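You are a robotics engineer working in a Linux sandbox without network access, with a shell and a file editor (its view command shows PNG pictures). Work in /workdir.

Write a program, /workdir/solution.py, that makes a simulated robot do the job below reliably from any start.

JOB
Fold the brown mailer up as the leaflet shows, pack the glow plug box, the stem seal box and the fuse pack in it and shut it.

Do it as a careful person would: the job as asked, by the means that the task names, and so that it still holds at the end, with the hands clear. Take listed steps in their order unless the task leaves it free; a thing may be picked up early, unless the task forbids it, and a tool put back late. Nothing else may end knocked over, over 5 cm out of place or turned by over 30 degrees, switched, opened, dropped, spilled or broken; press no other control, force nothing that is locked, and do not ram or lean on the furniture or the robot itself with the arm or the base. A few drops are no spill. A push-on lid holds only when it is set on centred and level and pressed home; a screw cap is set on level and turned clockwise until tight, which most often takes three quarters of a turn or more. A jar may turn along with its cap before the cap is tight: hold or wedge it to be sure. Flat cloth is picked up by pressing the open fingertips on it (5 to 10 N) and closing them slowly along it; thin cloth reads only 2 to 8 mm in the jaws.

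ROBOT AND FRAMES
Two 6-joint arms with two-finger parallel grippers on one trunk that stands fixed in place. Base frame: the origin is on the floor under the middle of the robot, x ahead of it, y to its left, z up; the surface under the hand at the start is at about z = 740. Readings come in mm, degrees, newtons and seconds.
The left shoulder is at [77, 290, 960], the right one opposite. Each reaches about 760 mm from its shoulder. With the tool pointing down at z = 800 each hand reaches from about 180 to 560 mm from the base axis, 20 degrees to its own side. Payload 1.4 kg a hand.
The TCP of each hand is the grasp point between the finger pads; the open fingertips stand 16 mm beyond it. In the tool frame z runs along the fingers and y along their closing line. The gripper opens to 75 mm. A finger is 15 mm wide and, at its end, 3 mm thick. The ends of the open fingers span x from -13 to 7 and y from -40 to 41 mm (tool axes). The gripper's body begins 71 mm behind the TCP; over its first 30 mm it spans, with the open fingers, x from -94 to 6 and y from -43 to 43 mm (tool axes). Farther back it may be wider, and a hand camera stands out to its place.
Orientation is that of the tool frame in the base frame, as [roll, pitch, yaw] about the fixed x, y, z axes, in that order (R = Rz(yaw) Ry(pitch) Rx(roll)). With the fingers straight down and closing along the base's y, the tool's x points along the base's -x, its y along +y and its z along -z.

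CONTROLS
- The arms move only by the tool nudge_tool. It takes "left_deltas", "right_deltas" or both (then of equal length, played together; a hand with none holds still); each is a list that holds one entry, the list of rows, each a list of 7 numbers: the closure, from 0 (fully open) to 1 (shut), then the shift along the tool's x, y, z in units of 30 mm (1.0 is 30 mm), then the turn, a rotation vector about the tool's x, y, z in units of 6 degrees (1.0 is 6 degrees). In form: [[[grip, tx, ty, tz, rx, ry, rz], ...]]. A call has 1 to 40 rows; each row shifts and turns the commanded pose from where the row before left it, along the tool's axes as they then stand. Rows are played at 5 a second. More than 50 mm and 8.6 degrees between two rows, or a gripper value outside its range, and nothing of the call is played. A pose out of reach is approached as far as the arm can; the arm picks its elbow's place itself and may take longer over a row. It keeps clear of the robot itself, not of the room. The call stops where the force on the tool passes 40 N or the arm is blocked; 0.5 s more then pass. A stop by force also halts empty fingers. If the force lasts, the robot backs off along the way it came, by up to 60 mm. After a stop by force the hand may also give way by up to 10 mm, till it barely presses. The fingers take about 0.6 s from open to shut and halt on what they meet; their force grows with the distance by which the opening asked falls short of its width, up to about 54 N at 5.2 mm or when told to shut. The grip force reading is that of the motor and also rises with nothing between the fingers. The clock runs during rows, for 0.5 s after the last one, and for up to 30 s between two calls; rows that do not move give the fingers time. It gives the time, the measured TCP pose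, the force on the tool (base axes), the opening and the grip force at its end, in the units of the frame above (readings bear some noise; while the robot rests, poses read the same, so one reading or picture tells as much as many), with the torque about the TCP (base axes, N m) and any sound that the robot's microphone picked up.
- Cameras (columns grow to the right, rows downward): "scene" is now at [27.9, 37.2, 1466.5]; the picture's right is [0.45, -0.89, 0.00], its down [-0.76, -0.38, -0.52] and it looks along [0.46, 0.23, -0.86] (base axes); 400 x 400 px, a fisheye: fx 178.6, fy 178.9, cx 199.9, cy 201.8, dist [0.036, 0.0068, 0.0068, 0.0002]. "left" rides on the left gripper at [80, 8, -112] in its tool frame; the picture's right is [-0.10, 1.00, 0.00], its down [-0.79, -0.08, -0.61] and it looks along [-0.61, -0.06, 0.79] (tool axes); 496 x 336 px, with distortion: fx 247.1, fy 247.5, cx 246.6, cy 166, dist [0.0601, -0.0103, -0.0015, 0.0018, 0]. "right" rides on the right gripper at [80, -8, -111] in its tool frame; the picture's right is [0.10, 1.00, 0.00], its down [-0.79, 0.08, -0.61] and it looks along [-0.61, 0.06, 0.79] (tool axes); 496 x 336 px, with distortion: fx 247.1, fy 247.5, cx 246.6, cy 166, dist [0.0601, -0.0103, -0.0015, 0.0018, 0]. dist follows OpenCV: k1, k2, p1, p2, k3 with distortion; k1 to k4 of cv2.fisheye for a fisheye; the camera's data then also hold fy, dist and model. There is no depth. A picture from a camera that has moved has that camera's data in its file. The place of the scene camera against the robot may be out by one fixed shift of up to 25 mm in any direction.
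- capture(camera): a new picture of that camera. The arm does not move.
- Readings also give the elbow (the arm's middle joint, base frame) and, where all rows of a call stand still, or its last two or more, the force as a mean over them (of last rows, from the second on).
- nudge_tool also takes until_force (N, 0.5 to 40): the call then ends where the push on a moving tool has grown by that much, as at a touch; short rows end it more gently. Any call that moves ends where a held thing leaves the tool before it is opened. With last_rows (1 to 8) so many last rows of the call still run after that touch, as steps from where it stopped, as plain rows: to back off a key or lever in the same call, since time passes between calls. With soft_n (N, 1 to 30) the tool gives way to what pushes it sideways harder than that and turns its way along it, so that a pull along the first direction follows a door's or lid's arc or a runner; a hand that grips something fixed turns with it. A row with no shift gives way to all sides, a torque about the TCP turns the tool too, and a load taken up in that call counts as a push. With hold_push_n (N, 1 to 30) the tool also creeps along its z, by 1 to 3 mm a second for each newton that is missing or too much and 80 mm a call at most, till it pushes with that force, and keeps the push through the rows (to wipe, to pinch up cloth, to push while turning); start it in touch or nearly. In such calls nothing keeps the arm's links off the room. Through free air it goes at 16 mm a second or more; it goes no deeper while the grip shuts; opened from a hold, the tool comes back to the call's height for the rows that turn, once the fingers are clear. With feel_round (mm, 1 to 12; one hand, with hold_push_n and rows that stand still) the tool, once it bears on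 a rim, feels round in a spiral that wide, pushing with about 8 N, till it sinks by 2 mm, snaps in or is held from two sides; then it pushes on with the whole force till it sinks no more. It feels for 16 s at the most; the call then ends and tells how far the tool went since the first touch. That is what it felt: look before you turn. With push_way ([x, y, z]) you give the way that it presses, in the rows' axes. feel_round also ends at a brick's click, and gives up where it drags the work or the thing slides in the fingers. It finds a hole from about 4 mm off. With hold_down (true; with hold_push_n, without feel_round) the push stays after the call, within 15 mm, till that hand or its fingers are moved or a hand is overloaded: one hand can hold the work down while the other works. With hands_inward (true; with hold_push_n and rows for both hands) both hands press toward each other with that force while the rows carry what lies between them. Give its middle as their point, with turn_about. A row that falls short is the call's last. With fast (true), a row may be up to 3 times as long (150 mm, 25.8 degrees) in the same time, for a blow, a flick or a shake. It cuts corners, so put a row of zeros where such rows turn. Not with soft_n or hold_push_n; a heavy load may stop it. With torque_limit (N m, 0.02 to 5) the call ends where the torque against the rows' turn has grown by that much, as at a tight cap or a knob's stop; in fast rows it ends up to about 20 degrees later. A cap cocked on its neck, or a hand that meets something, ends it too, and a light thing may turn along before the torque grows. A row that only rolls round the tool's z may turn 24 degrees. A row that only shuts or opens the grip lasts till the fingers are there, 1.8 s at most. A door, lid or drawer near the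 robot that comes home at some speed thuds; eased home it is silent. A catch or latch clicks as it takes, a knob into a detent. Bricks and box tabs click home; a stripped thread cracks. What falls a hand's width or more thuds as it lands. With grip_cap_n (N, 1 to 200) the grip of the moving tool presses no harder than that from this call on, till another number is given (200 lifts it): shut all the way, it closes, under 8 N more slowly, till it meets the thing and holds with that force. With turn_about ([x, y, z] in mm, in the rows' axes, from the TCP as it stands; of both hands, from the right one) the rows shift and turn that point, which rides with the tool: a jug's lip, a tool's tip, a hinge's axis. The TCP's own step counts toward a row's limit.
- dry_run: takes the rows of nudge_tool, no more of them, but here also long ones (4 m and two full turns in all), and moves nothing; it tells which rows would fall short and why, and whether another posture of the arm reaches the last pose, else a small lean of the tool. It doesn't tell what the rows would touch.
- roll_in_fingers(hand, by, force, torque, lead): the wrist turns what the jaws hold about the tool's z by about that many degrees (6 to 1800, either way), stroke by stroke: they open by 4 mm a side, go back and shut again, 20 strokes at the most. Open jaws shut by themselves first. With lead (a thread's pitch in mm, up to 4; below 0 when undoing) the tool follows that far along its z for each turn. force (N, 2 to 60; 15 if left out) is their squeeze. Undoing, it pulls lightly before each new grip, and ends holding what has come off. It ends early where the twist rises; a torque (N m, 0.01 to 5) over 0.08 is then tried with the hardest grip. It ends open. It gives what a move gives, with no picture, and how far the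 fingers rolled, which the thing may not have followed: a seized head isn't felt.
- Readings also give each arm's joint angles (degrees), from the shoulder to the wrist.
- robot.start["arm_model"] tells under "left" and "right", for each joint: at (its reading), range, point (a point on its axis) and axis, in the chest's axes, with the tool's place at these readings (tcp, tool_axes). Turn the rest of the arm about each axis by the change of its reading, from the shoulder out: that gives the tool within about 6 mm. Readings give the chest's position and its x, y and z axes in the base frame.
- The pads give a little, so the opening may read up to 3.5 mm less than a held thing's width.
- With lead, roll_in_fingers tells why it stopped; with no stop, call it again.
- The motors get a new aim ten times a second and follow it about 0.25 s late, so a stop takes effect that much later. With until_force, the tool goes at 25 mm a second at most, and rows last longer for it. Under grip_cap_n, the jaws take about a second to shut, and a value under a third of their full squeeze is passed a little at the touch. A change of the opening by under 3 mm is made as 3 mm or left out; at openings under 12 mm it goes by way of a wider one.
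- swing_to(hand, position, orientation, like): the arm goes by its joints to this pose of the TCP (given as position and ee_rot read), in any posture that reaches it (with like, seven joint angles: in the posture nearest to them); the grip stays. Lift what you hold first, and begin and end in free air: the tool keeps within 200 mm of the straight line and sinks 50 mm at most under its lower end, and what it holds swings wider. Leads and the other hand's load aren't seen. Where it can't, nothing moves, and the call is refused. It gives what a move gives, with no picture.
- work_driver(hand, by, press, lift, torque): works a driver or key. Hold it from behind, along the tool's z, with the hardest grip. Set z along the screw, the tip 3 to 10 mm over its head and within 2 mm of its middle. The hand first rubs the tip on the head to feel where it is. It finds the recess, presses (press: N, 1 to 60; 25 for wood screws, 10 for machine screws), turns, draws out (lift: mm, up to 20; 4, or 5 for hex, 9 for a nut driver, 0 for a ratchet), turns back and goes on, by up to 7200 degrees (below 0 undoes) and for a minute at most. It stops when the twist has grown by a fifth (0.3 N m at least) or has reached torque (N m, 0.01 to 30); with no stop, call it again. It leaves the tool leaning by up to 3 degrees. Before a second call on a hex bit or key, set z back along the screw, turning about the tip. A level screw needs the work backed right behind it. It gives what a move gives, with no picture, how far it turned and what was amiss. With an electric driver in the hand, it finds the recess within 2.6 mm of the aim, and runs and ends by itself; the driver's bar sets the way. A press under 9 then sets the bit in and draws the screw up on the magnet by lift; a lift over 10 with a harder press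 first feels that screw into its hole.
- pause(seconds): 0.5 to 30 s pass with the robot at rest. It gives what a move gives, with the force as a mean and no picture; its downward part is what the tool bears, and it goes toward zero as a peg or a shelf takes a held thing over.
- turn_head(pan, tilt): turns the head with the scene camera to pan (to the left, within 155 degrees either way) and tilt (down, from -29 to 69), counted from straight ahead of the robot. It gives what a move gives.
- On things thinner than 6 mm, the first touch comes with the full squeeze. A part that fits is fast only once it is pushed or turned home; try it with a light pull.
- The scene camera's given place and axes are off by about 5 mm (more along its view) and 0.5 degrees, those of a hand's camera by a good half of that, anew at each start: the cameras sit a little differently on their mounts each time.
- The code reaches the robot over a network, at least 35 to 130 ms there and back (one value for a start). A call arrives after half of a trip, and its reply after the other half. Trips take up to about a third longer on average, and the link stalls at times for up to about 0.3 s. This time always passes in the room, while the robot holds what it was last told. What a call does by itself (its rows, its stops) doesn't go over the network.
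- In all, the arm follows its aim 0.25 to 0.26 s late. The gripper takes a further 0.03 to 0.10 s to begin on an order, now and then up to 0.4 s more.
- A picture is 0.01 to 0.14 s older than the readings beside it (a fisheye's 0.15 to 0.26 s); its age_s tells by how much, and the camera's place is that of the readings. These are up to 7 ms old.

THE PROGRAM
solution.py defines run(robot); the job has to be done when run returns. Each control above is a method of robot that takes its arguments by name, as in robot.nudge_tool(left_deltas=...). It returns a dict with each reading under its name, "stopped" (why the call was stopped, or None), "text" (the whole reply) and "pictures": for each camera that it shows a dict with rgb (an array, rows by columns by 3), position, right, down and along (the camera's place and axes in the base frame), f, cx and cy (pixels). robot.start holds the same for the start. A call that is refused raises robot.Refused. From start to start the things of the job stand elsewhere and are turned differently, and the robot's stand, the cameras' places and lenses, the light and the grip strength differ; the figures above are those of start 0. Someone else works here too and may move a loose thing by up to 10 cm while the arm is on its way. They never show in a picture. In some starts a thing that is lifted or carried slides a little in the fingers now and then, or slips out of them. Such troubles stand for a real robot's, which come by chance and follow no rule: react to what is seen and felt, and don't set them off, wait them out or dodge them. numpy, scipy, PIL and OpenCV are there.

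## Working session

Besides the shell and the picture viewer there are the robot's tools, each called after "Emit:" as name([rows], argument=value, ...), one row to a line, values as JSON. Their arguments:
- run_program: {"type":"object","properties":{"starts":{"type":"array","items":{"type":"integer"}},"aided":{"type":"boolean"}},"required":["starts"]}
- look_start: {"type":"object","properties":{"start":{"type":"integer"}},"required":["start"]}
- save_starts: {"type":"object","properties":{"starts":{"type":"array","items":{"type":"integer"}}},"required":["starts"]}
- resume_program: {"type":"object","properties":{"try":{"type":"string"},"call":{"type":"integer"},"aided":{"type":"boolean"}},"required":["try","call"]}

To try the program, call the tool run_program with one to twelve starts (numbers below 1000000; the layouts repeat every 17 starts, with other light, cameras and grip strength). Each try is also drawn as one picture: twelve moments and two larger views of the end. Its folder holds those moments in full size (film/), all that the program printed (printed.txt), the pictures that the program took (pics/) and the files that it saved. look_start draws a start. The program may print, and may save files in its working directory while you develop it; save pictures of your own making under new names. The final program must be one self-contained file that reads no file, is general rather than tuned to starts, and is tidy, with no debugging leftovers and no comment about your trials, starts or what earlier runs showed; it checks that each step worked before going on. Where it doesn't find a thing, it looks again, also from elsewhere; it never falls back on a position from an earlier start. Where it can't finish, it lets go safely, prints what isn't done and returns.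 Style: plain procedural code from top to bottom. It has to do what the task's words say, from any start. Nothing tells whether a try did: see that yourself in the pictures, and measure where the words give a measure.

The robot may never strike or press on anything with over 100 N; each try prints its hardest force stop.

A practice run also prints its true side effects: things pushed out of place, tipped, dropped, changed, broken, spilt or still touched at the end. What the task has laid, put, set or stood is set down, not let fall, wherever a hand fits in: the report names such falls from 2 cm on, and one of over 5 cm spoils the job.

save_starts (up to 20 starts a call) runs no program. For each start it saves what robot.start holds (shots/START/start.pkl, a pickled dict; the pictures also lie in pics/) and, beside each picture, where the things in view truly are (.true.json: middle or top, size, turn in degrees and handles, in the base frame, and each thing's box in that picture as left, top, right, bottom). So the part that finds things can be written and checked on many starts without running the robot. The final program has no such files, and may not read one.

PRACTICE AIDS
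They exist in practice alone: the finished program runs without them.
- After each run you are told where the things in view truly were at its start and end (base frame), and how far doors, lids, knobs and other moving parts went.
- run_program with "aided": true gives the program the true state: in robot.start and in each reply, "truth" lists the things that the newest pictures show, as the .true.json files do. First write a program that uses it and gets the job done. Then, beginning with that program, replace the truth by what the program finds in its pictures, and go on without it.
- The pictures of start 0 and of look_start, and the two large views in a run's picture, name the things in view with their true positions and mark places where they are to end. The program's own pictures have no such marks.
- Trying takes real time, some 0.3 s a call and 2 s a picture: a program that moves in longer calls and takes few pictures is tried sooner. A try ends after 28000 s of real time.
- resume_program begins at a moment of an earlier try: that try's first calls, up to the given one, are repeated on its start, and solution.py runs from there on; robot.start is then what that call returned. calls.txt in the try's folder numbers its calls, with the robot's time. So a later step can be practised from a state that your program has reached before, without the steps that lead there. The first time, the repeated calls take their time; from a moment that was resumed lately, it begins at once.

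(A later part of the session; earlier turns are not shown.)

```bash
cd /workdir; ls; ls src dev; wc -l src/*; ls runs | tail -15
```

```text
bak
dev
pics
runs
shots
solution.py
src
start0
tmp
dev:
S.py
build.py
cam.py
chk.py
exp_peel.py
fake.py
fit1.py
fit2.py
fit3.py
fit4.py
fitk.py
full.py
items.py
keepout.py
kin.py
last.sh
lg.sh
lib0.py
lib1.py
maps.py
mk.sh
mont.py
row.py
sum.sh
t.py
tcart.py
tfree.py
tgrip.py
tloc.py
troom.py
vis.py

src:
10_base.py
20_vision.py
25_cartons.py
30_steps.py
35_carry.py
37_room.py
40_walls.py
50_sides.py
60_pack.py
70_lid.py
devhead.py
  302 src/10_base.py
  371 src/20_vision.py
   79 src/25_cartons.py
   70 src/30_steps.py
   85 src/35_carry.py
  151 src/37_room.py
  151 src/40_walls.py
  206 src/50_sides.py
   27 src/60_pack.py
  104 src/70_lid.py
   56 src/devhead.py
 1602 total
057_start0
058_start17
058_start34
058_start51
059_start0
060_start1701
060_start1703
060_start1704
060_start1706
060_start1707
060_start1709
060_start1710
060_start1711
060_start1712
060_start1713
```

```bash
cd /workdir; cat src/10_base.py
```

```text
"""Fold a roll-end mailer, pack three small cartons into it and shut it.

Lengths are in mm, angles in degrees, forces in newtons. The box frame has its origin on the
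table under the middle of the mailer's bottom, X to the right, Y toward the lid and Z up.
A side is +1 (right) or -1 (left); it names a hand as well as a half of the mailer.
"""
import re

import cv2
import numpy as np
from scipy.ndimage import minimum_filter
from scipy.spatial import cKDTree

TABLE = 740.0
HANDS = {-1: "left", 1: "right"}
X, Y, Z = np.eye(3)
TIP = 16.0 * Z
HAND_CORNERS = np.array([(88, 0, -118), (-94, 43, -60), (-94, -43, -60), (6, 43, -60), (6, -43, -60), (-44, 0, -150)])
JOINTS = [0, 1, 3, 4, 5, 6]
STIFFNESS = np.array([380.0, 400.0, 400.0, 15.0, 14.0, 10.0])
SAG = np.array([0.0, 0.3, 0.3, 1.6, 0.3, 0.0])
EASY_POSTURE = np.array([10.0, 20.0, 90.0, 50.0, 90.0, 0.0])

# What is known so far: readings, commands, the calibration, the mailer's place and its folds.
now = {}


class GiveUp(Exception):
    """A step cannot be finished."""


# ---------------------------------------------------------------- geometry

def vec(*values):
    return np.array(values, float)


def unit(v):
    return np.asarray(v, float) / np.linalg.norm(v)


def sin(degrees):
    return np.sin(np.radians(degrees))


def cos(degrees):
    return np.cos(np.radians(degrees))


def rot(turn):
    """Rotation matrix of a rotation vector in degrees."""
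    return cv2.Rodrigues(np.radians(np.asarray(turn, float)))[0]


def turn_of(matrix):
    """Rotation vector of a rotation matrix, in degrees."""
    return np.degrees(cv2.Rodrigues(np.ascontiguousarray(matrix))[0].ravel())


def aim(pointing, slant):
    """Tool axes from where the fingers point and where their slanted side faces."""
    z = unit(pointing)
    y = unit(np.cross(slant, z))
    return np.column_stack([np.cross(y, z), y, z])


def box_frame():
    x, y, yaw = now["box"]
    return vec(x, y, TABLE), rot(yaw * Z)


def to_box(point):
    origin, axes = box_frame()
    return (point - origin) @ axes


# ---------------------------------------------------------------- the arms

def arm_chain(side, angles):
    """TCP, tool axes, joint axes and joint points of an arm at these joint angles."""
    model = now["arm_model"][HANDS[side]]
    turned, shift, axes, points = np.eye(3), now["chest"], [], []
    for angle, j in zip(angles, JOINTS):
        axis, point = unit(model["axis"][j]), vec(*model["point"][j])
        axes.append(turned @ axis)
        points.append(turned @ point + shift)
        step = rot(axis * (angle - model["at"][j]))
        shift, turned = turned @ (point - step @ point) + shift, turned @ step
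    tool = turned @ np.array(model["tool_axes"]).T
    return turned @ model["tcp"] + shift, tool, np.array(axes), np.array(points)


def arm_angles(side, place, tool, angles=EASY_POSTURE):
    """Joint angles that bring the TCP to a pose."""
    for _ in range(60):
        tcp, axes_now, axes, points = arm_chain(side, angles)
        miss = np.r_[place - tcp, 200 * np.radians(turn_of(tool @ axes_now.T))]
        if np.linalg.norm(miss) < 0.5:
            break
        slope = np.vstack([np.cross(axes, tcp - points).T, 200 * axes.T])
        step = np.linalg.solve(slope.T @ slope + 25 * np.eye(6), slope.T @ miss)
        angles = angles + np.degrees(step) * min(1, 0.4 / np.abs(step).max())
        angles[2] = max(angles[2], 8)
    return angles


def arm_errors(side, calibration):
    """An arm's share of the calibration: joint offsets, joint gains, camera mount, shoulder shift."""
    return np.split(calibration[:21] if side < 0 else calibration[21:42], [6, 12, 18])


def arm_shift(side, angles, calibration):
    """The rigid motion (turn, shift) from where the hand is read to where it truly is."""
    offsets, gains, _, shift = arm_errors(side, calibration)
    tcp, tool, axes, points = arm_chain(side, angles)
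    lever = np.cross(axes, points - tcp - tool @ vec(-20, 0, -110))[:, 2] / 300
    errors = offsets + gains * (angles - EASY_POSTURE) / 60 + SAG * lever
    turned = np.eye(3)
    for axis, point, error in zip(axes, points, errors):
        step = rot(axis * error)
        shift, turned = turned @ (point - step @ point) + shift, turned @ step
    return turned, shift


def read_pose(side, reading):
    """TCP, tool axes and joint angles as a reading gives them."""
    hand = HANDS[side]
    roll, pitch, yaw = reading[hand + "_ee_rot"]
    tool = rot(yaw * Z) @ rot(pitch * Y) @ rot(roll * X)
    return vec(*reading[hand + "_position"]), tool, vec(*reading[hand + "_joint angles"])[JOINTS]


def tip_of(side, offset=(0, 0, 0)):
    """Where the middle of the fingertips (or a point beside it) now is, in the box frame."""
    tcp, tool, angles = read_pose(side, now["reading"])
    turned, shift = arm_shift(side, angles, now["calibration"])
    return to_box(turned @ (tcp + tool @ (TIP + offset)) + shift)


def opening_of(side):
    return now["reading"][HANDS[side] + "_opening"]


def has_card(side):
    return 1 < opening_of(side) < 9


def command_for(side, tip, tool, push, angles):
    """The command that truly brings the fingertips to a pose and lets them push with a force."""
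    wanted = tip - tool @ TIP
    place, axes_read = wanted, tool
    for _ in range(2):
        angles = arm_angles(side, place, axes_read, angles)
        turned, shift = arm_shift(side, angles, now["calibration"])
        place, axes_read = (wanted - shift) @ turned, turned.T @ tool
    _, _, axes, points = arm_chain(side, angles)
    give = np.cross(axes, tip - points) @ push / 1000 / STIFFNESS
    return place + give @ np.cross(axes, place - points), rot(np.degrees(give @ axes)) @ axes_read, angles


def take_stock(side):
    """Go on from where a hand is, as at the start or after a call that ended early."""
    tcp, tool, angles = read_pose(side, now["reading"])
    turned, shift = arm_shift(side, angles, now["calibration"])
    opening = now["goal"][side][2] if side in now["goal"] else opening_of(side)
    now["command"][side] = tcp, tool, angles
    now["goal"][side] = turned @ (tcp + tool @ TIP) + shift, turned @ tool, opening, np.zeros(3)


def pose(tip, tool, opening, push=(0, 0, 0)):
    """A waypoint from fingertip place, tool axes, opening and push, all in the box frame."""
    origin, axes = box_frame()
    return origin + axes @ vec(*tip), axes @ tool, opening, axes @ vec(*push)


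def shifted(side, by, opening=None):
    """The hand's last waypoint, shifted along the box's axes and without a push."""
    tip, tool, last_opening, _ = now["goal"][side]
    return tip + box_frame()[1] @ vec(*by), tool, last_opening if opening is None else opening, np.zeros(3)


def beside(waypoint, by):
    """A waypoint shifted along the box's axes."""
    return waypoint[0] + box_frame()[1] @ vec(*by), *waypoint[1:]


def lag_of(side):
    """How far the fingertips have stayed behind their last waypoint, along the box's axes."""
    return to_box(now["goal"][side][0]) - tip_of(side)


def between(a, b, share):
    tool = a[1] @ rot(share * turn_of(a[1].T @ b[1]))
    return a[0] + share * (b[0] - a[0]), tool, b[2], a[3] + share * (b[3] - a[3])


def fine_steps(paths, step, turn):
    """Cut the hands' ways through their waypoints into short steps, as many for each hand."""
    paths = {side: [now["goal"][side]] + (path if isinstance(path, list) else [path])
             for side, path in paths.items()}
    goals = {side: [] for side in paths}
    for leg in range(1, max(map(len, paths.values()))):
        ends = {side: (path[min(leg, len(path)) - 1], path[min(leg, len(path) - 1)]) for side, path in paths.items()}
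        count = max(max(np.linalg.norm(b[0] - a[0]) / step, np.linalg.norm(turn_of(a[1].T @ b[1])) / turn,
                        np.linalg.norm(b[3] - a[3]) / 6, 1) for a, b in ends.values())
        count = int(np.ceil(count - 1e-6))
        for side, (a, b) in ends.items():
            goals[side] += [between(a, b, (i + 1) / count) for i in range(count)]
    return goals


def rows_for(goals):
    """Each hand's rows for these steps, and for each row the number of its step."""
    rows, steps = {side: [] for side in goals}, []
    for number, batch in enumerate(zip(*goals.values())):
        starts = {side: now["command"][side] for side in goals}
        for side, goal in zip(goals, batch):
            now["goal"][side] = goal
            now["command"][side] = command_for(side, goal[0], goal[1], goal[3], starts[side][2])
        spans = {side: (now["command"][side][0] - start[0], turn_of(start[1].T @ now["command"][side][1]))
                 for side, start in starts.items()}
        parts = int(max(max(np.linalg.norm(s) / 48, np.linalg.norm(t) / 8.4) for s, t in spans.values())) + 1
        steps += [number] * parts
        for side, (shift, turning) in spans.items():
            grip = float(np.clip(1 - now["goal"][side][2] / 75, 0, 1))
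            for part in range(parts):
                axes = starts[side][1] @ rot(turning * part / parts)
                rows[side].append([grip, *(shift @ axes / parts / 30).tolist(), *(turning / parts / 6).tolist()])
    return rows, steps


def move(paths, step=30.0, turn=7.0, rest=0, **options):
    """Play waypoints for one hand or both, in step with each other. Tells whether all was played."""
    goals = fine_steps(paths, step, turn)
    rows, steps = rows_for(goals)
    steps += steps[-1:] * rest
    for own in rows.values():
        own += [[own[-1][0]] + [0.0] * 6] * rest
    for first in range(0, len(steps), 40):
        deltas = {HANDS[side] + "_deltas": [own[first:first + 40]] for side, own in rows.items()}
        reading = now["reading"] = now["robot"].nudge_tool(**deltas, **options)
        now["clicks"] += reading["text"].count("click")
        if not reading["stopped"] and "short by" not in reading["text"]:
            continue
        report(paths, True)  #dev
        idle = {side: now["goal"][side] for side in HANDS if side not in paths}
        for side in HANDS if reading["stopped"] else paths:
            take_stock(side)
        let_slip = re.search(r"in row (\d+).*left the tool", reading["text"])
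        if let_slip:
            reached = steps[first + int(let_slip[1]) - 1]
            return move({**idle, **{side: own[reached:] for side, own in goals.items()}}, step, turn, rest, **options)
        assert not DEV.get("strict", 0)  #dev
        if any(goal[3].any() for goal in idle.values()):
            move(idle)
        return False
    report(paths)  #dev
    return True


def travel(goals):
    """Take hands through free air by turning all joints evenly, which keeps the joints off their ends."""
    paths = {}
    for side, (tip, tool, opening, push) in goals.items():
        stations = np.linspace(now["command"][side][2], arm_angles(side, tip - tool @ TIP, tool), 6)[1:-1]
        poses = [arm_chain(side, angles)[:2] for angles in stations]
        paths[side] = [(tcp + axes @ TIP, axes, opening, push) for tcp, axes in poses] + [goals[side]]
    return move(paths, step=45, rest=1)


def push_of(side):
    """The force with which a hand pushes, in the box frame."""
    return -vec(*now["reading"][HANDS[side] + "_contact_force"]) @ box_frame()[1]


def bear_down(side, force, depth=25.0):
    """Lower a hand till it presses down with a force. Tells whether it came to press within a depth."""
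    while force + push_of(side)[2] > 2:
        drop = min((force + push_of(side)[2]) / 4, 3)
        depth -= drop
        if depth < 0:
            return False
        move({side: shifted(side, -drop * Z)}, rest=1)
    return True


def set_jaws(side, opening, rest=3, **options):
    move({side: (*now["goal"][side][:2], opening, now["goal"][side][3])}, rest=rest, **options)


def joint_room(side, waypoint):
    """How many degrees all joints keep from their ends at a waypoint; below zero if it is out of reach."""
    tcp, tool, angles = command_for(side, *waypoint[:2], np.zeros(3), EASY_POSTURE)
    low, high = np.array(now["arm_model"][HANDS[side]]["range"])[JOINTS].T
    x, y, z = (tcp + HAND_CORNERS @ tool.T).T
    at_trunk = np.any((x < 190) & (np.abs(y) < 470) & (z < 880))
    too_far = np.linalg.norm(arm_chain(side, angles)[0] - tcp) > 2
    return min(*(angles - low), *(high - angles), angles[2] - 15) - 80 * (at_trunk or too_far)


def wait(seconds):
    now["reading"] = now["robot"].pause(seconds=seconds)
```

```bash
cd /workdir; cat src/20_vision.py src/25_cartons.py
```

```text
# ---------------------------------------------------------------- the mailer's shape

def mirrored(half):
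    return half + [(-x, y) for x, y in half[::-1]]


def arc(x, y, radius, first, last):
    return [(x + radius * cos(a), y + radius * sin(a)) for a in np.linspace(first, last, 5)]


def blank_panels():
    """For each panel: its parent, its direction from the crease, the crease's place, its outline."""
    ear = [(99.8, 64), (152, 64), (157, 68), (157, 116), (133, 130), (99.8, 132)]
    wing = [(92, 137), (100, 138), (110, 141.5), (120, 147.5), (130, 155.5), (140, 166), (150, 179),
            (155.5, 188), (155.5, 225), (92, 248)]
    inner = [(183, 58.6), (253, 56), (253, 44), (256, 42), (256, 22), (253, 20)]
    panels = {
        "bottom": (None, Y, 0, mirrored([(103, -61.5), (103, 61.5)])),
        "front": ("bottom", -Y, 61.5, mirrored(arc(0, -134.5, 11, 80, 0) + [(100, -134.5), (100, -61.5)])),
        "back": ("bottom", Y, 61.5, mirrored([(100, 61.5), (100, 134.5)])),
        "lid": ("back", Y, 134.5, mirrored([(92, 134.5), (92, 254)])),
        "tuck": ("lid", Y, 254, mirrored([(88, 254)] + arc(76, 308, 12, 0, 90))),
    }
    for side in HANDS:
        for name, parent, crease, outline in [
            ("front ear", "front", 99.8, [(x, -y) for x, y in ear]),
            ("back ear", "back", 99.8, ear),
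            ("wing", "lid", 92, wing),
            ("outer", "bottom", 103, [(103, -63), (176.3, -63), (176.3, 63), (103, 63)]),
            ("top", ("outer", side), 176.3, [(176.3, -58.8), (183, -58.8), (183, 58.8), (176.3, 58.8)]),
            ("inner", ("top", side), 183, inner + [(x, -y) for x, y in inner[::-1]]),
        ]:
            panels[name, side] = parent, side * X, crease, [(side * x, y) for x, y in outline]
    return panels


def rim_points():
    """Points all round every panel: the panel's number, the point, and the direction along the rim."""
    found = []
    for number, (_, _, _, outline) in enumerate(PANELS.values()):
        corners = np.array(outline, float)
        following = np.roll(corners, -1, 0)
        sense = np.sign(np.sum(corners[:, 0] * following[:, 1] - corners[:, 1] * following[:, 0]))
        for a, b in zip(corners, following):
            count = max(1, round(np.linalg.norm(b - a) / 3))
            found += [[number, *(a + (b - a) * (i + 0.5) / count), 0, *(sense * unit(b - a)), 0] for i in range(count)]
    found = np.array(found)
    return found[:, 0].astype(int), found[:, 1:4], found[:, 4:]


PANELS = blank_panels()
BLANK = [outline for _, _, _, outline in PANELS.values()]
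RIM_PANEL, RIM_POINT, RIM_ALONG = rim_points()


def panel_frames(folds, box=(0, 0, 0), height=0.0):
    """Turn and shift that take each panel from the flat blank to its folded place."""
    frames = {"bottom": (rot(box[2] * Z), vec(box[0], box[1], height))}
    for name, (parent, outward, crease, _) in PANELS.items():
        if parent:
            hinge = outward * crease + 1.5 * Z
            fold = rot(np.cross(outward, Z) * folds.get(name, 0))
            turned, shift = frames[parent]
            frames[name] = turned @ fold, shift + turned @ (hinge - fold @ hinge)
    return frames


def on_panel(name, point, folds):
    """Where a point of the flat blank lies in the box frame when the mailer is folded so."""
    turned, shift = panel_frames(folds)[name]
    return turned @ vec(*point) + shift


def on_panels(frames, numbers, points):
    turns, shifts = (np.array([frames[name][i] for name in PANELS]) for i in (0, 1))
    return np.einsum("nij,nj->ni", turns[numbers], points) + shifts[numbers]


# ---------------------------------------------------------------- cameras

def project(picture, camera, points):
    seen = (points - camera[0]) @ camera[1]
    k = picture["dist"]
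    if picture["model"] == "fisheye":
        radius = np.hypot(seen[..., 0], seen[..., 1]) + 1e-9
        angle = np.arctan2(radius, seen[..., 2])
        scale = angle * np.polyval([k[3], k[2], k[1], k[0], 1], angle ** 2) / radius
        x, y = seen[..., 0] * scale, seen[..., 1] * scale
    else:
        a, b = (np.clip(seen[..., i] / np.maximum(seen[..., 2], 1e-3), -1.6, 1.6) for i in (0, 1))
        square = a * a + b * b
        scale = np.polyval([k[4], k[1], k[0], 1], square)
        x = a * scale + 2 * k[2] * a * b + k[3] * (square + 2 * a * a)
        y = b * scale + k[2] * (square + 2 * b * b) + 2 * k[3] * a * b
    return np.stack([picture["f"] * x + picture["cx"], picture["fy"] * y + picture["cy"]], -1)


def given_camera(picture):
    u, _, v = np.linalg.svd(np.column_stack([picture["right"], picture["down"], picture["along"]]))
    return vec(*picture["position"]), u @ v


def mounted_camera(view, calibration):
    """A hand camera's pose relative to the hand as it is read, with its mount corrected."""
    place, axes = view["camera"]
    mount = arm_errors(view["side"], calibration)[2]
    return place + view["tool"] @ mount[:3], rot(view["tool"] @ mount[3:]) @ axes


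def true_camera(view, calibration):
    if not view["side"]:
        place, axes = view["camera"]
        return place + calibration[42:45], rot(calibration[45:48]) @ axes
    place, axes = mounted_camera(view, calibration)
    turned, shift = arm_shift(view["side"], view["angles"], calibration)
    return turned @ place + shift, turned @ axes


def take_view(side):
    """A picture from a hand's camera or, with side 0, from the head's."""
    name = HANDS.get(side, "scene")
    reply = now["robot"].capture(camera=name)
    picture = reply["pictures"][name]
    view = {"side": side, "picture": picture, "camera": given_camera(picture), "edges": card_edges(picture)}
    if side:
        view["tcp"], view["tool"], view["angles"] = read_pose(side, now["reading"])
    keep_view(view, reply)  #dev
    return view


def colours(picture):
    """Warmth (red over blue), purpleness (red and blue over green) and brightness of each pixel."""
    red, green, blue = cv2.split(cv2.GaussianBlur(picture["rgb"].astype(np.float32), (0, 0), 0.6) + 2)
    light = red + green + blue
    return (red - blue) / light, (red + blue - 2 * green) / light, light


def sample(image, pixels):
    height, width = image.shape[:2]
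    columns, rows = np.clip(np.round(pixels).astype(int), 0, [width - 1, height - 1]).T
    return image[rows, columns]


def card_edges(picture):
    """Pixels and outward normals along the border between brown card and the bare table."""
    nothing = np.zeros((0, 2)), np.zeros((0, 2))
    warm, purple, light = colours(picture)
    brown = (warm > 0.09) & (warm < 0.26) & (np.abs(purple + 0.02) < 0.06) & (light > 200)
    solid = cv2.erode(brown.astype(np.uint8), np.ones((5, 5)))
    if solid.sum() < 50:
        return nothing
    card = [np.median(channel[solid > 0]) for channel in (warm, purple, light)]
    grey = (cv2.dilate(solid, np.ones((25, 25))) > 0) & (warm < card[0] - 0.09) & (light > 0.5 * card[2])
    if grey.sum() < 50:
        return nothing
    table = [np.median(channel[grey]) for channel in (warm, purple)]
    share = (warm - table[0]) / (card[0] - table[0])
    is_card = (np.abs(share - 1) < 0.4) & (np.abs(purple - card[1]) < 0.05) & (light > 0.3 * card[2])
    is_table = (np.abs(share) < 0.35) & (np.abs(purple - table[1]) < 0.04) & (np.abs(light / card[2] - 0.95) < 0.5)
    fine = cv2.resize(np.clip(share, 0, 1), None, fx=4, fy=4, interpolation=cv2.INTER_LINEAR) > 0.5
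    lines = [(line[:, 0] + 0.5) / 4 - 0.5
             for line in cv2.findContours(fine.astype(np.uint8), cv2.RETR_LIST, cv2.CHAIN_APPROX_NONE)[0]
             if len(line) > 60]
    pixels = np.vstack([line[::6] for line in lines])
    along = np.vstack([(np.roll(line, -8, 0) - np.roll(line, 8, 0))[::6] for line in lines])
    normals = np.c_[-along[:, 1], along[:, 0]] / (np.linalg.norm(along, axis=1)[:, None] + 1e-9)
    good = (pixels > 3).all(1) & (pixels < vec(*light.shape[::-1]) - 4).all(1)
    good &= sample(is_card, pixels - 4 * normals)
    good &= sample(is_table, pixels + 2.5 * normals) & sample(is_table, pixels + 4 * normals)
    return pixels[good] + normals[good] / 8, normals[good]


def silhouette(picture, camera, frames):
    """The rim points that stand out against the background: panel, flat point, pixel, normal."""
    height, width = picture["rgb"].shape[:2]
    under, over = (on_panels(frames, RIM_PANEL, RIM_POINT + level * Z) for level in (0, 3))
    low, high = project(picture, camera, under), project(picture, camera, over)
    covered = np.zeros((2 * height, 2 * width), np.uint8)
    for number in range(len(PANELS)):
        for face in (low, high):
            cv2.fillPoly(covered, [np.int32((face[RIM_PANEL == number] * 2 + 0.5) * 16)], 1, shift=4)
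    along = project(picture, camera, on_panels(frames, RIM_PANEL, RIM_POINT + RIM_ALONG)) - low
    along *= (np.sign(np.sum((over - under) * (camera[0] - under), 1)) / (np.linalg.norm(along, axis=1) + 1e-9))[:, None]
    normals = np.c_[-along[:, 1], along[:, 0]]
    upper = np.sum((high - low) * normals, 1)[:, None] > 0
    points, pixels = RIM_POINT + 3 * Z * upper, np.where(upper, high, low)
    seen = (under - camera[0]) @ camera[1]
    good = (seen[:, 2] > 0.55 * np.linalg.norm(seen, axis=1)) & (pixels > -30).all(1)
    good &= (pixels < [width + 30, height + 30]).all(1)
    for gap in (1.5, 3):
        good &= sample(covered, (pixels + gap * normals) * 2 + 0.5) == 0
    return RIM_PANEL[good], points[good], pixels[good], normals[good]


def fit_outline(views, state, guess, spread, reaches, also=None):
    """Fit unknowns so that the mailer's outline lies on the edges in the views.

    state(unknowns) gives the panels' frames and a camera pose for each view. Returns the unknowns,
    their covariance and the number of edge points that agree in the end.
    """
    values, prior, scale = guess, np.linalg.inv(spread), np.sqrt(np.diag(spread)) / 100
    for reach in reaches:
        frames, cameras = state(values)
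        nudged = [state(values + step) for step in np.diag(scale)]
        weight, pull, agreeing = prior.copy(), prior @ (guess - values), 0
        for number, view in enumerate(views):
            picture, (edges, edge_normals) = view["picture"], view["edges"]
            panels, points, pixels, normals = silhouette(picture, cameras[number], frames)
            if len(pixels) < 5 or len(edges) < 5:
                continue
            far, nearest = cKDTree(np.c_[pixels, reach * normals]).query(np.c_[edges, reach * edge_normals])
            misses = np.sum((edges - pixels[nearest]) * normals[nearest], 1)
            trust = (far < 1.5 * reach + 3) * np.clip(1 - (misses / reach) ** 2, 0, 1) ** 2 / (4 + reach ** 2)
            slopes = np.array([np.sum((project(picture, c[number], on_panels(f, panels, points)) - pixels) * normals, 1)
                               for f, c in nudged])[:, nearest] / scale[:, None]
            weight += (slopes * trust) @ slopes.T
            pull += slopes @ (trust * misses)
            agreeing += np.sum((trust > 0) & (np.abs(misses) < 1.5))
        if also:
            misses = also(values)
            slopes = np.array([misses - also(values + step) for step in np.diag(scale)]) / scale[:, None]
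            weight += slopes @ slopes.T
            pull += slopes @ misses
        values = values + np.linalg.solve(weight, pull)
    return values, np.linalg.inv(weight), agreeing


def fingertip_pixels(views):
    """Where the two open fingertips end in a hand's pictures; None if they don't stand out."""
    light = np.median([view["picture"]["rgb"].sum(-1) for view in views], 0).astype(np.float32)
    found = []
    for column, row in np.int32(project(views[0]["picture"], views[0]["camera"], fingertip_points(views[0]))):
        patch = cv2.resize(light[row - 20:row + 25, column - 22:column + 22], None, fx=4, fy=4)
        dark, bright = np.percentile(patch[-40:], 10), np.median(patch[:20])
        _, labels, stats, _ = cv2.connectedComponentsWithStats(np.uint8(patch < (dark + bright) / 2))
        if bright < 1.3 * dark or len(stats) < 2:
            return None
        rows, columns = np.nonzero(labels == 1 + np.argmax(stats[1:, cv2.CC_STAT_AREA]))
        found.append(vec(columns[rows < rows.min() + 6].mean() + 0.5, rows.min()) / 4 + [column - 22.5, row - 20.5])
    return np.array(found)


def fingertip_points(view):
    return view["tcp"] + np.array([[6.8, -39, 13], [6.8, 39, 13]]) @ view["tool"].T


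def calibrate(views):
    """Refine the arms' and cameras' errors, and the blank's place, from views of the flat blank."""
    tips = []
    for side in HANDS:
        own = [view for view in views if view["side"] == side]
        pixels = fingertip_pixels(own)
        if pixels is not None:
            tips.append((own[0], pixels))

    def fingertip_misses(values):
        return np.ravel([pixels - project(view["picture"], mounted_camera(view, values), fingertip_points(view))
                         for view, pixels in tips]) / 0.4

    def state(values):
        return panel_frames({}, values[48:], TABLE), [true_camera(view, values) for view in views]

    spread = np.diag(vec(*np.zeros(48), 15, 15, 3) ** 2)
    spread[:48, :48] = now["doubt"]
    values, spread, agreeing = fit_outline(views, state, np.r_[now["calibration"], now["box"]], spread,
                                           (45, 35, 25, 18, 12, 8, 5, 4, 3), fingertip_misses)
    now["calibration"], now["box"], now["doubt"] = values[:48], values[48:], spread[:48, :48]
    note("calibrated", agreeing, sum(len(v["edges"][0]) for v in views), len(tips), fingertip_misses(values), values[48:])  #dev
    return agreeing / max(1, sum(len(view["edges"][0]) for view in views))


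ARM_DOUBT = [3] * 6 + [0.5] * 6 + [3] * 3 + [0.4] * 3 + [3] * 3
FIRST_DOUBT = np.diag(vec(*ARM_DOUBT, *ARM_DOUBT, 15, 15, 15, 0.7, 0.7, 0.7) ** 2)


CELL = 4.0
GROUND = np.stack(np.meshgrid(np.arange(0, 950, CELL), np.arange(-700, 700, CELL), [TABLE], indexing="ij"), -1)[:, :, 0]


def on_table(view, image, height=0.0):
    """An image from the head camera, laid out on the cells of the table."""
    pixels = np.float32(project(view["picture"], true_camera(view, now["calibration"]), GROUND + height * Z))
    return cv2.remap(np.float32(image), pixels[..., 0], pixels[..., 1], cv2.INTER_LINEAR)


def grown(cells, by):
    """A map of the table's cells, grown by so many mm; below zero it shrinks."""
    if by < 0:
        return ~grown(~cells, -by)
    return cv2.distanceTransform(np.uint8(~cells), cv2.DIST_L2, 5) * CELL <= by


def footprint(outlines, place):
    """The table's cells under outlines that lie at x, y and a turn."""
    cells = np.zeros(GROUND.shape[:2], np.uint8)
    for outline in outlines:
        corners = np.array(outline) @ rot(place[2] * Z)[:2, :2].T + place[:2] - GROUND[0, 0, :2]
        cv2.fillPoly(cells, [np.int32(np.round(corners / CELL))[:, ::-1]], 1)
    return cells > 0


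def share_under(cells, outlines, turn, margin=0.0):
    """For outlines laid on each cell of the table at a turn: the share of them that lies on marked cells."""
    shape = np.float32(grown(footprint(outlines, vec(*GROUND[100, 100, :2], turn)), margin)[:201, :201])
    return cv2.filter2D(np.float32(cells), -1, shape / shape.sum(), borderType=cv2.BORDER_REPLICATE)


def card_pixels(picture):
    warm, purple, light = colours(picture)
    return (warm > 0.085) & (warm < 0.32) & (np.abs(purple + 0.02) < 0.06) & (light > 60)


def find_blank(view):
    """The flat blank's place and turn, from the brown cells of the table; None if it isn't seen."""
    brown = grown(grown(on_table(view, card_pixels(view["picture"]), 3) > 0.5, -12), 12)
    best = (0.75, None)
    for yaw in range(-180, 180, 3):
        shares = share_under(brown, BLANK, yaw)
        if shares.max() > best[0]:
            best = shares.max(), vec(*GROUND.reshape(-1, 3)[shares.argmax(), :2], yaw)
    return best[1]


def mailer_pixels(view, folds, box):
    """The pixels that the mailer covers in a view if it lies and is folded so."""
    camera, covered = true_camera(view, now["calibration"]), np.zeros(view["picture"]["rgb"].shape[:2], np.uint8)
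    pixels = project(view["picture"], camera, on_panels(panel_frames(folds, box, TABLE), RIM_PANEL, RIM_POINT))
    for number in range(len(PANELS)):
        cv2.fillPoly(covered, [np.int32(pixels[RIM_PANEL == number] * 16)], 1, shift=4)
    return covered > 0


def climb(gain, place, steps):
    """The best place and turn that is found by trying ever shorter steps in all directions."""
    for step in steps:
        place = max((place + step * (vec(*way) - 1) * (1, 1, 0.5) for way in np.ndindex(3, 3, 3)), key=gain)
    return place


def measure(views, doubts, slack=(15, 15, 5), reaches=(25, 18, 12, 8, 5, 4, 3)):
    """Update the mailer's place, and the folds named in doubts, from views. Tells how well they fit."""
    names = list(doubts)
    cameras = [true_camera(view, now["calibration"]) for view in views]

    def state(values):
        return panel_frames({**now["folds"], **dict(zip(names, values[3:]))}, values[:3], TABLE), cameras

    guess = np.r_[now["box"], [now["folds"].get(name, 0) for name in names]]
    values, spread, agreeing = fit_outline(views, state, guess, np.diag(vec(*slack, *doubts.values()) ** 2), reaches)
    now["box"] = values[:3]
    now["folds"].update(zip(names, values[3:]))
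    note("measured", now["box"], {(k if isinstance(k, str) else k[0] + "-+"[k[1] > 0]): round(v) for k, v in zip(names, values[3:])}, agreeing, "of", sum(len(view["edges"][0]) for view in views))  #dev
    return agreeing / max(1, sum(len(view["edges"][0]) for view in views))


def locate(doubts):
    """Find the mailer anew with the head camera, even if it was moved far, and measure the folds in doubts."""
    view = take_view(0)
    card = card_pixels(view["picture"])

    def gain(box):
        return np.sum(2 * card[mailer_pixels(view, now["folds"], box)] - 1)

    found = climb(gain, now["box"], (32, 32, 16, 16, 16, 8, 8, 4))
    if gain(found) > 1.15 * gain(now["box"]):
        note("moved", now["box"], found)  #dev
        now["box"] = found
    measure([view], doubts)
    return view


# ---------------------------------------------------------------- finding the cartons

THICK = 17.0
# Length, width, and the direction of the colour in the plane of warmth and purpleness.
CARTONS = {"stem seal box": (85, 54, -104), "fuse pack": (76, 46, -35), "glow plug box": (115, 42, 45)}


def oblong(length, width):
    return mirrored([(length / 2, -width / 2), (length / 2, width / 2)])


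def carton_cells(name, place):
    return footprint([oblong(*CARTONS[name][:2])], place)


def carton_corners(name, place, level=0.0):
    """The eight corners of a carton that lies flat at x, y and a turn, so high over the table."""
    corners = np.array([(x, y, z) for z in (0, THICK) for x, y in oblong(*CARTONS[name][:2])])
    return corners @ rot(place[2] * Z).T + (place[0], place[1], TABLE + level)


def carton_colour(picture, name):
    """How much each pixel has a carton's colour, from 0 to 1; which pixels are grey; their brightness."""
    warm, purple, light = colours(picture)
    grey = (np.hypot(warm, purple) < 0.12) & (light > 120)
    warm, purple = warm - np.median(warm[grey]), purple - np.median(purple[grey])
    along = warm * cos(CARTONS[name][2]) + purple * sin(CARTONS[name][2])
    return np.clip(along / 0.12 - 0.8, 0, 1) * (along > 0.9 * np.hypot(warm, purple)) * (light > 40), grey, light


def fit_carton(view, name, guess, turns, level=0.0):
    """The place near a guess where a carton's outline covers most of its colour and least of the table.

    Returns the place, the share of the outline that this explains, and the share of the colour that it covers.
    """
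    picture, camera = view["picture"], true_camera(view, now["calibration"])
    own, grey, light = carton_colour(picture, name)
    corners = project(picture, camera, carton_corners(name, guess, level))
    size = np.ptp(corners, axis=0).max()
    left, top = np.int32(np.maximum(corners.mean(0) - size, 0))
    right, bottom = np.int32(np.maximum(corners.mean(0) + size, 0))
    window = np.s_[top:bottom + 1, left:right + 1]
    if own[window].sum() < 10 or not grey[window].any():
        return guess, 0.0, 0.0
    shade = light[window] / np.median(light[window][grey[window]])
    evidence = own[window] - (1 - own[window]) * np.interp(shade, (0.3, 0.5, 1.15, 1.4), (0, 1, 1, 0))
    zoom = 160 / size
    evidence, own = (cv2.resize(np.float32(image), None, fx=zoom, fy=zoom) for image in (evidence, own[window]))

    def covered(place):
        pixels = (project(picture, camera, carton_corners(name, place, level)) - (left, top) + 0.5) * zoom - 0.5
        outline = cv2.convexHull(np.int32(np.clip(pixels, -999, 999) * 16))
        return cv2.fillConvexPoly(np.zeros(own.shape, np.uint8), outline, 1, shift=4)

    def gain(place):
        return cv2.sumElems(evidence * covered(place))[0]

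    best = max((guess + vec(0, 0, turn) for turn in turns), key=gain)
    best = climb(gain, best, (12, 8, 8, 4, 4, 2, 2, 1, 1, 0.5))
    inside = covered(best)
    return best, gain(best) / max(1, inside.sum()), np.sum(own * inside) / own.sum()


def find_carton(view, name, level=0.0):
    """A carton's place from the patches of its colour within reach on the table; None if none fits."""
    own = on_table(view, carton_colour(view["picture"], name)[0], level + 12)
    patches = cv2.morphologyEx(np.uint8(own > 0.5), cv2.MORPH_CLOSE, np.ones((5, 5)))
    count, labels = cv2.connectedComponents(patches)
    best = (0.3, None)
    for label in range(1, count):
        spots = GROUND[labels == label]
        if 0.35 < len(spots) * CELL ** 2 / np.prod(CARTONS[name][:2]) < 2.5 and spots[:, 0].mean() > 160:
            place, explained, covered = fit_carton(view, name, spots.mean(0) * (1, 1, 0), range(0, 180, 12), level)
            note("  cand", name, place, round(explained, 2), round(covered, 2)) if DEV.get("cand") else 0  #dev
            if explained * covered > best[0]:
                best = explained * covered, place
    return best[1]
```

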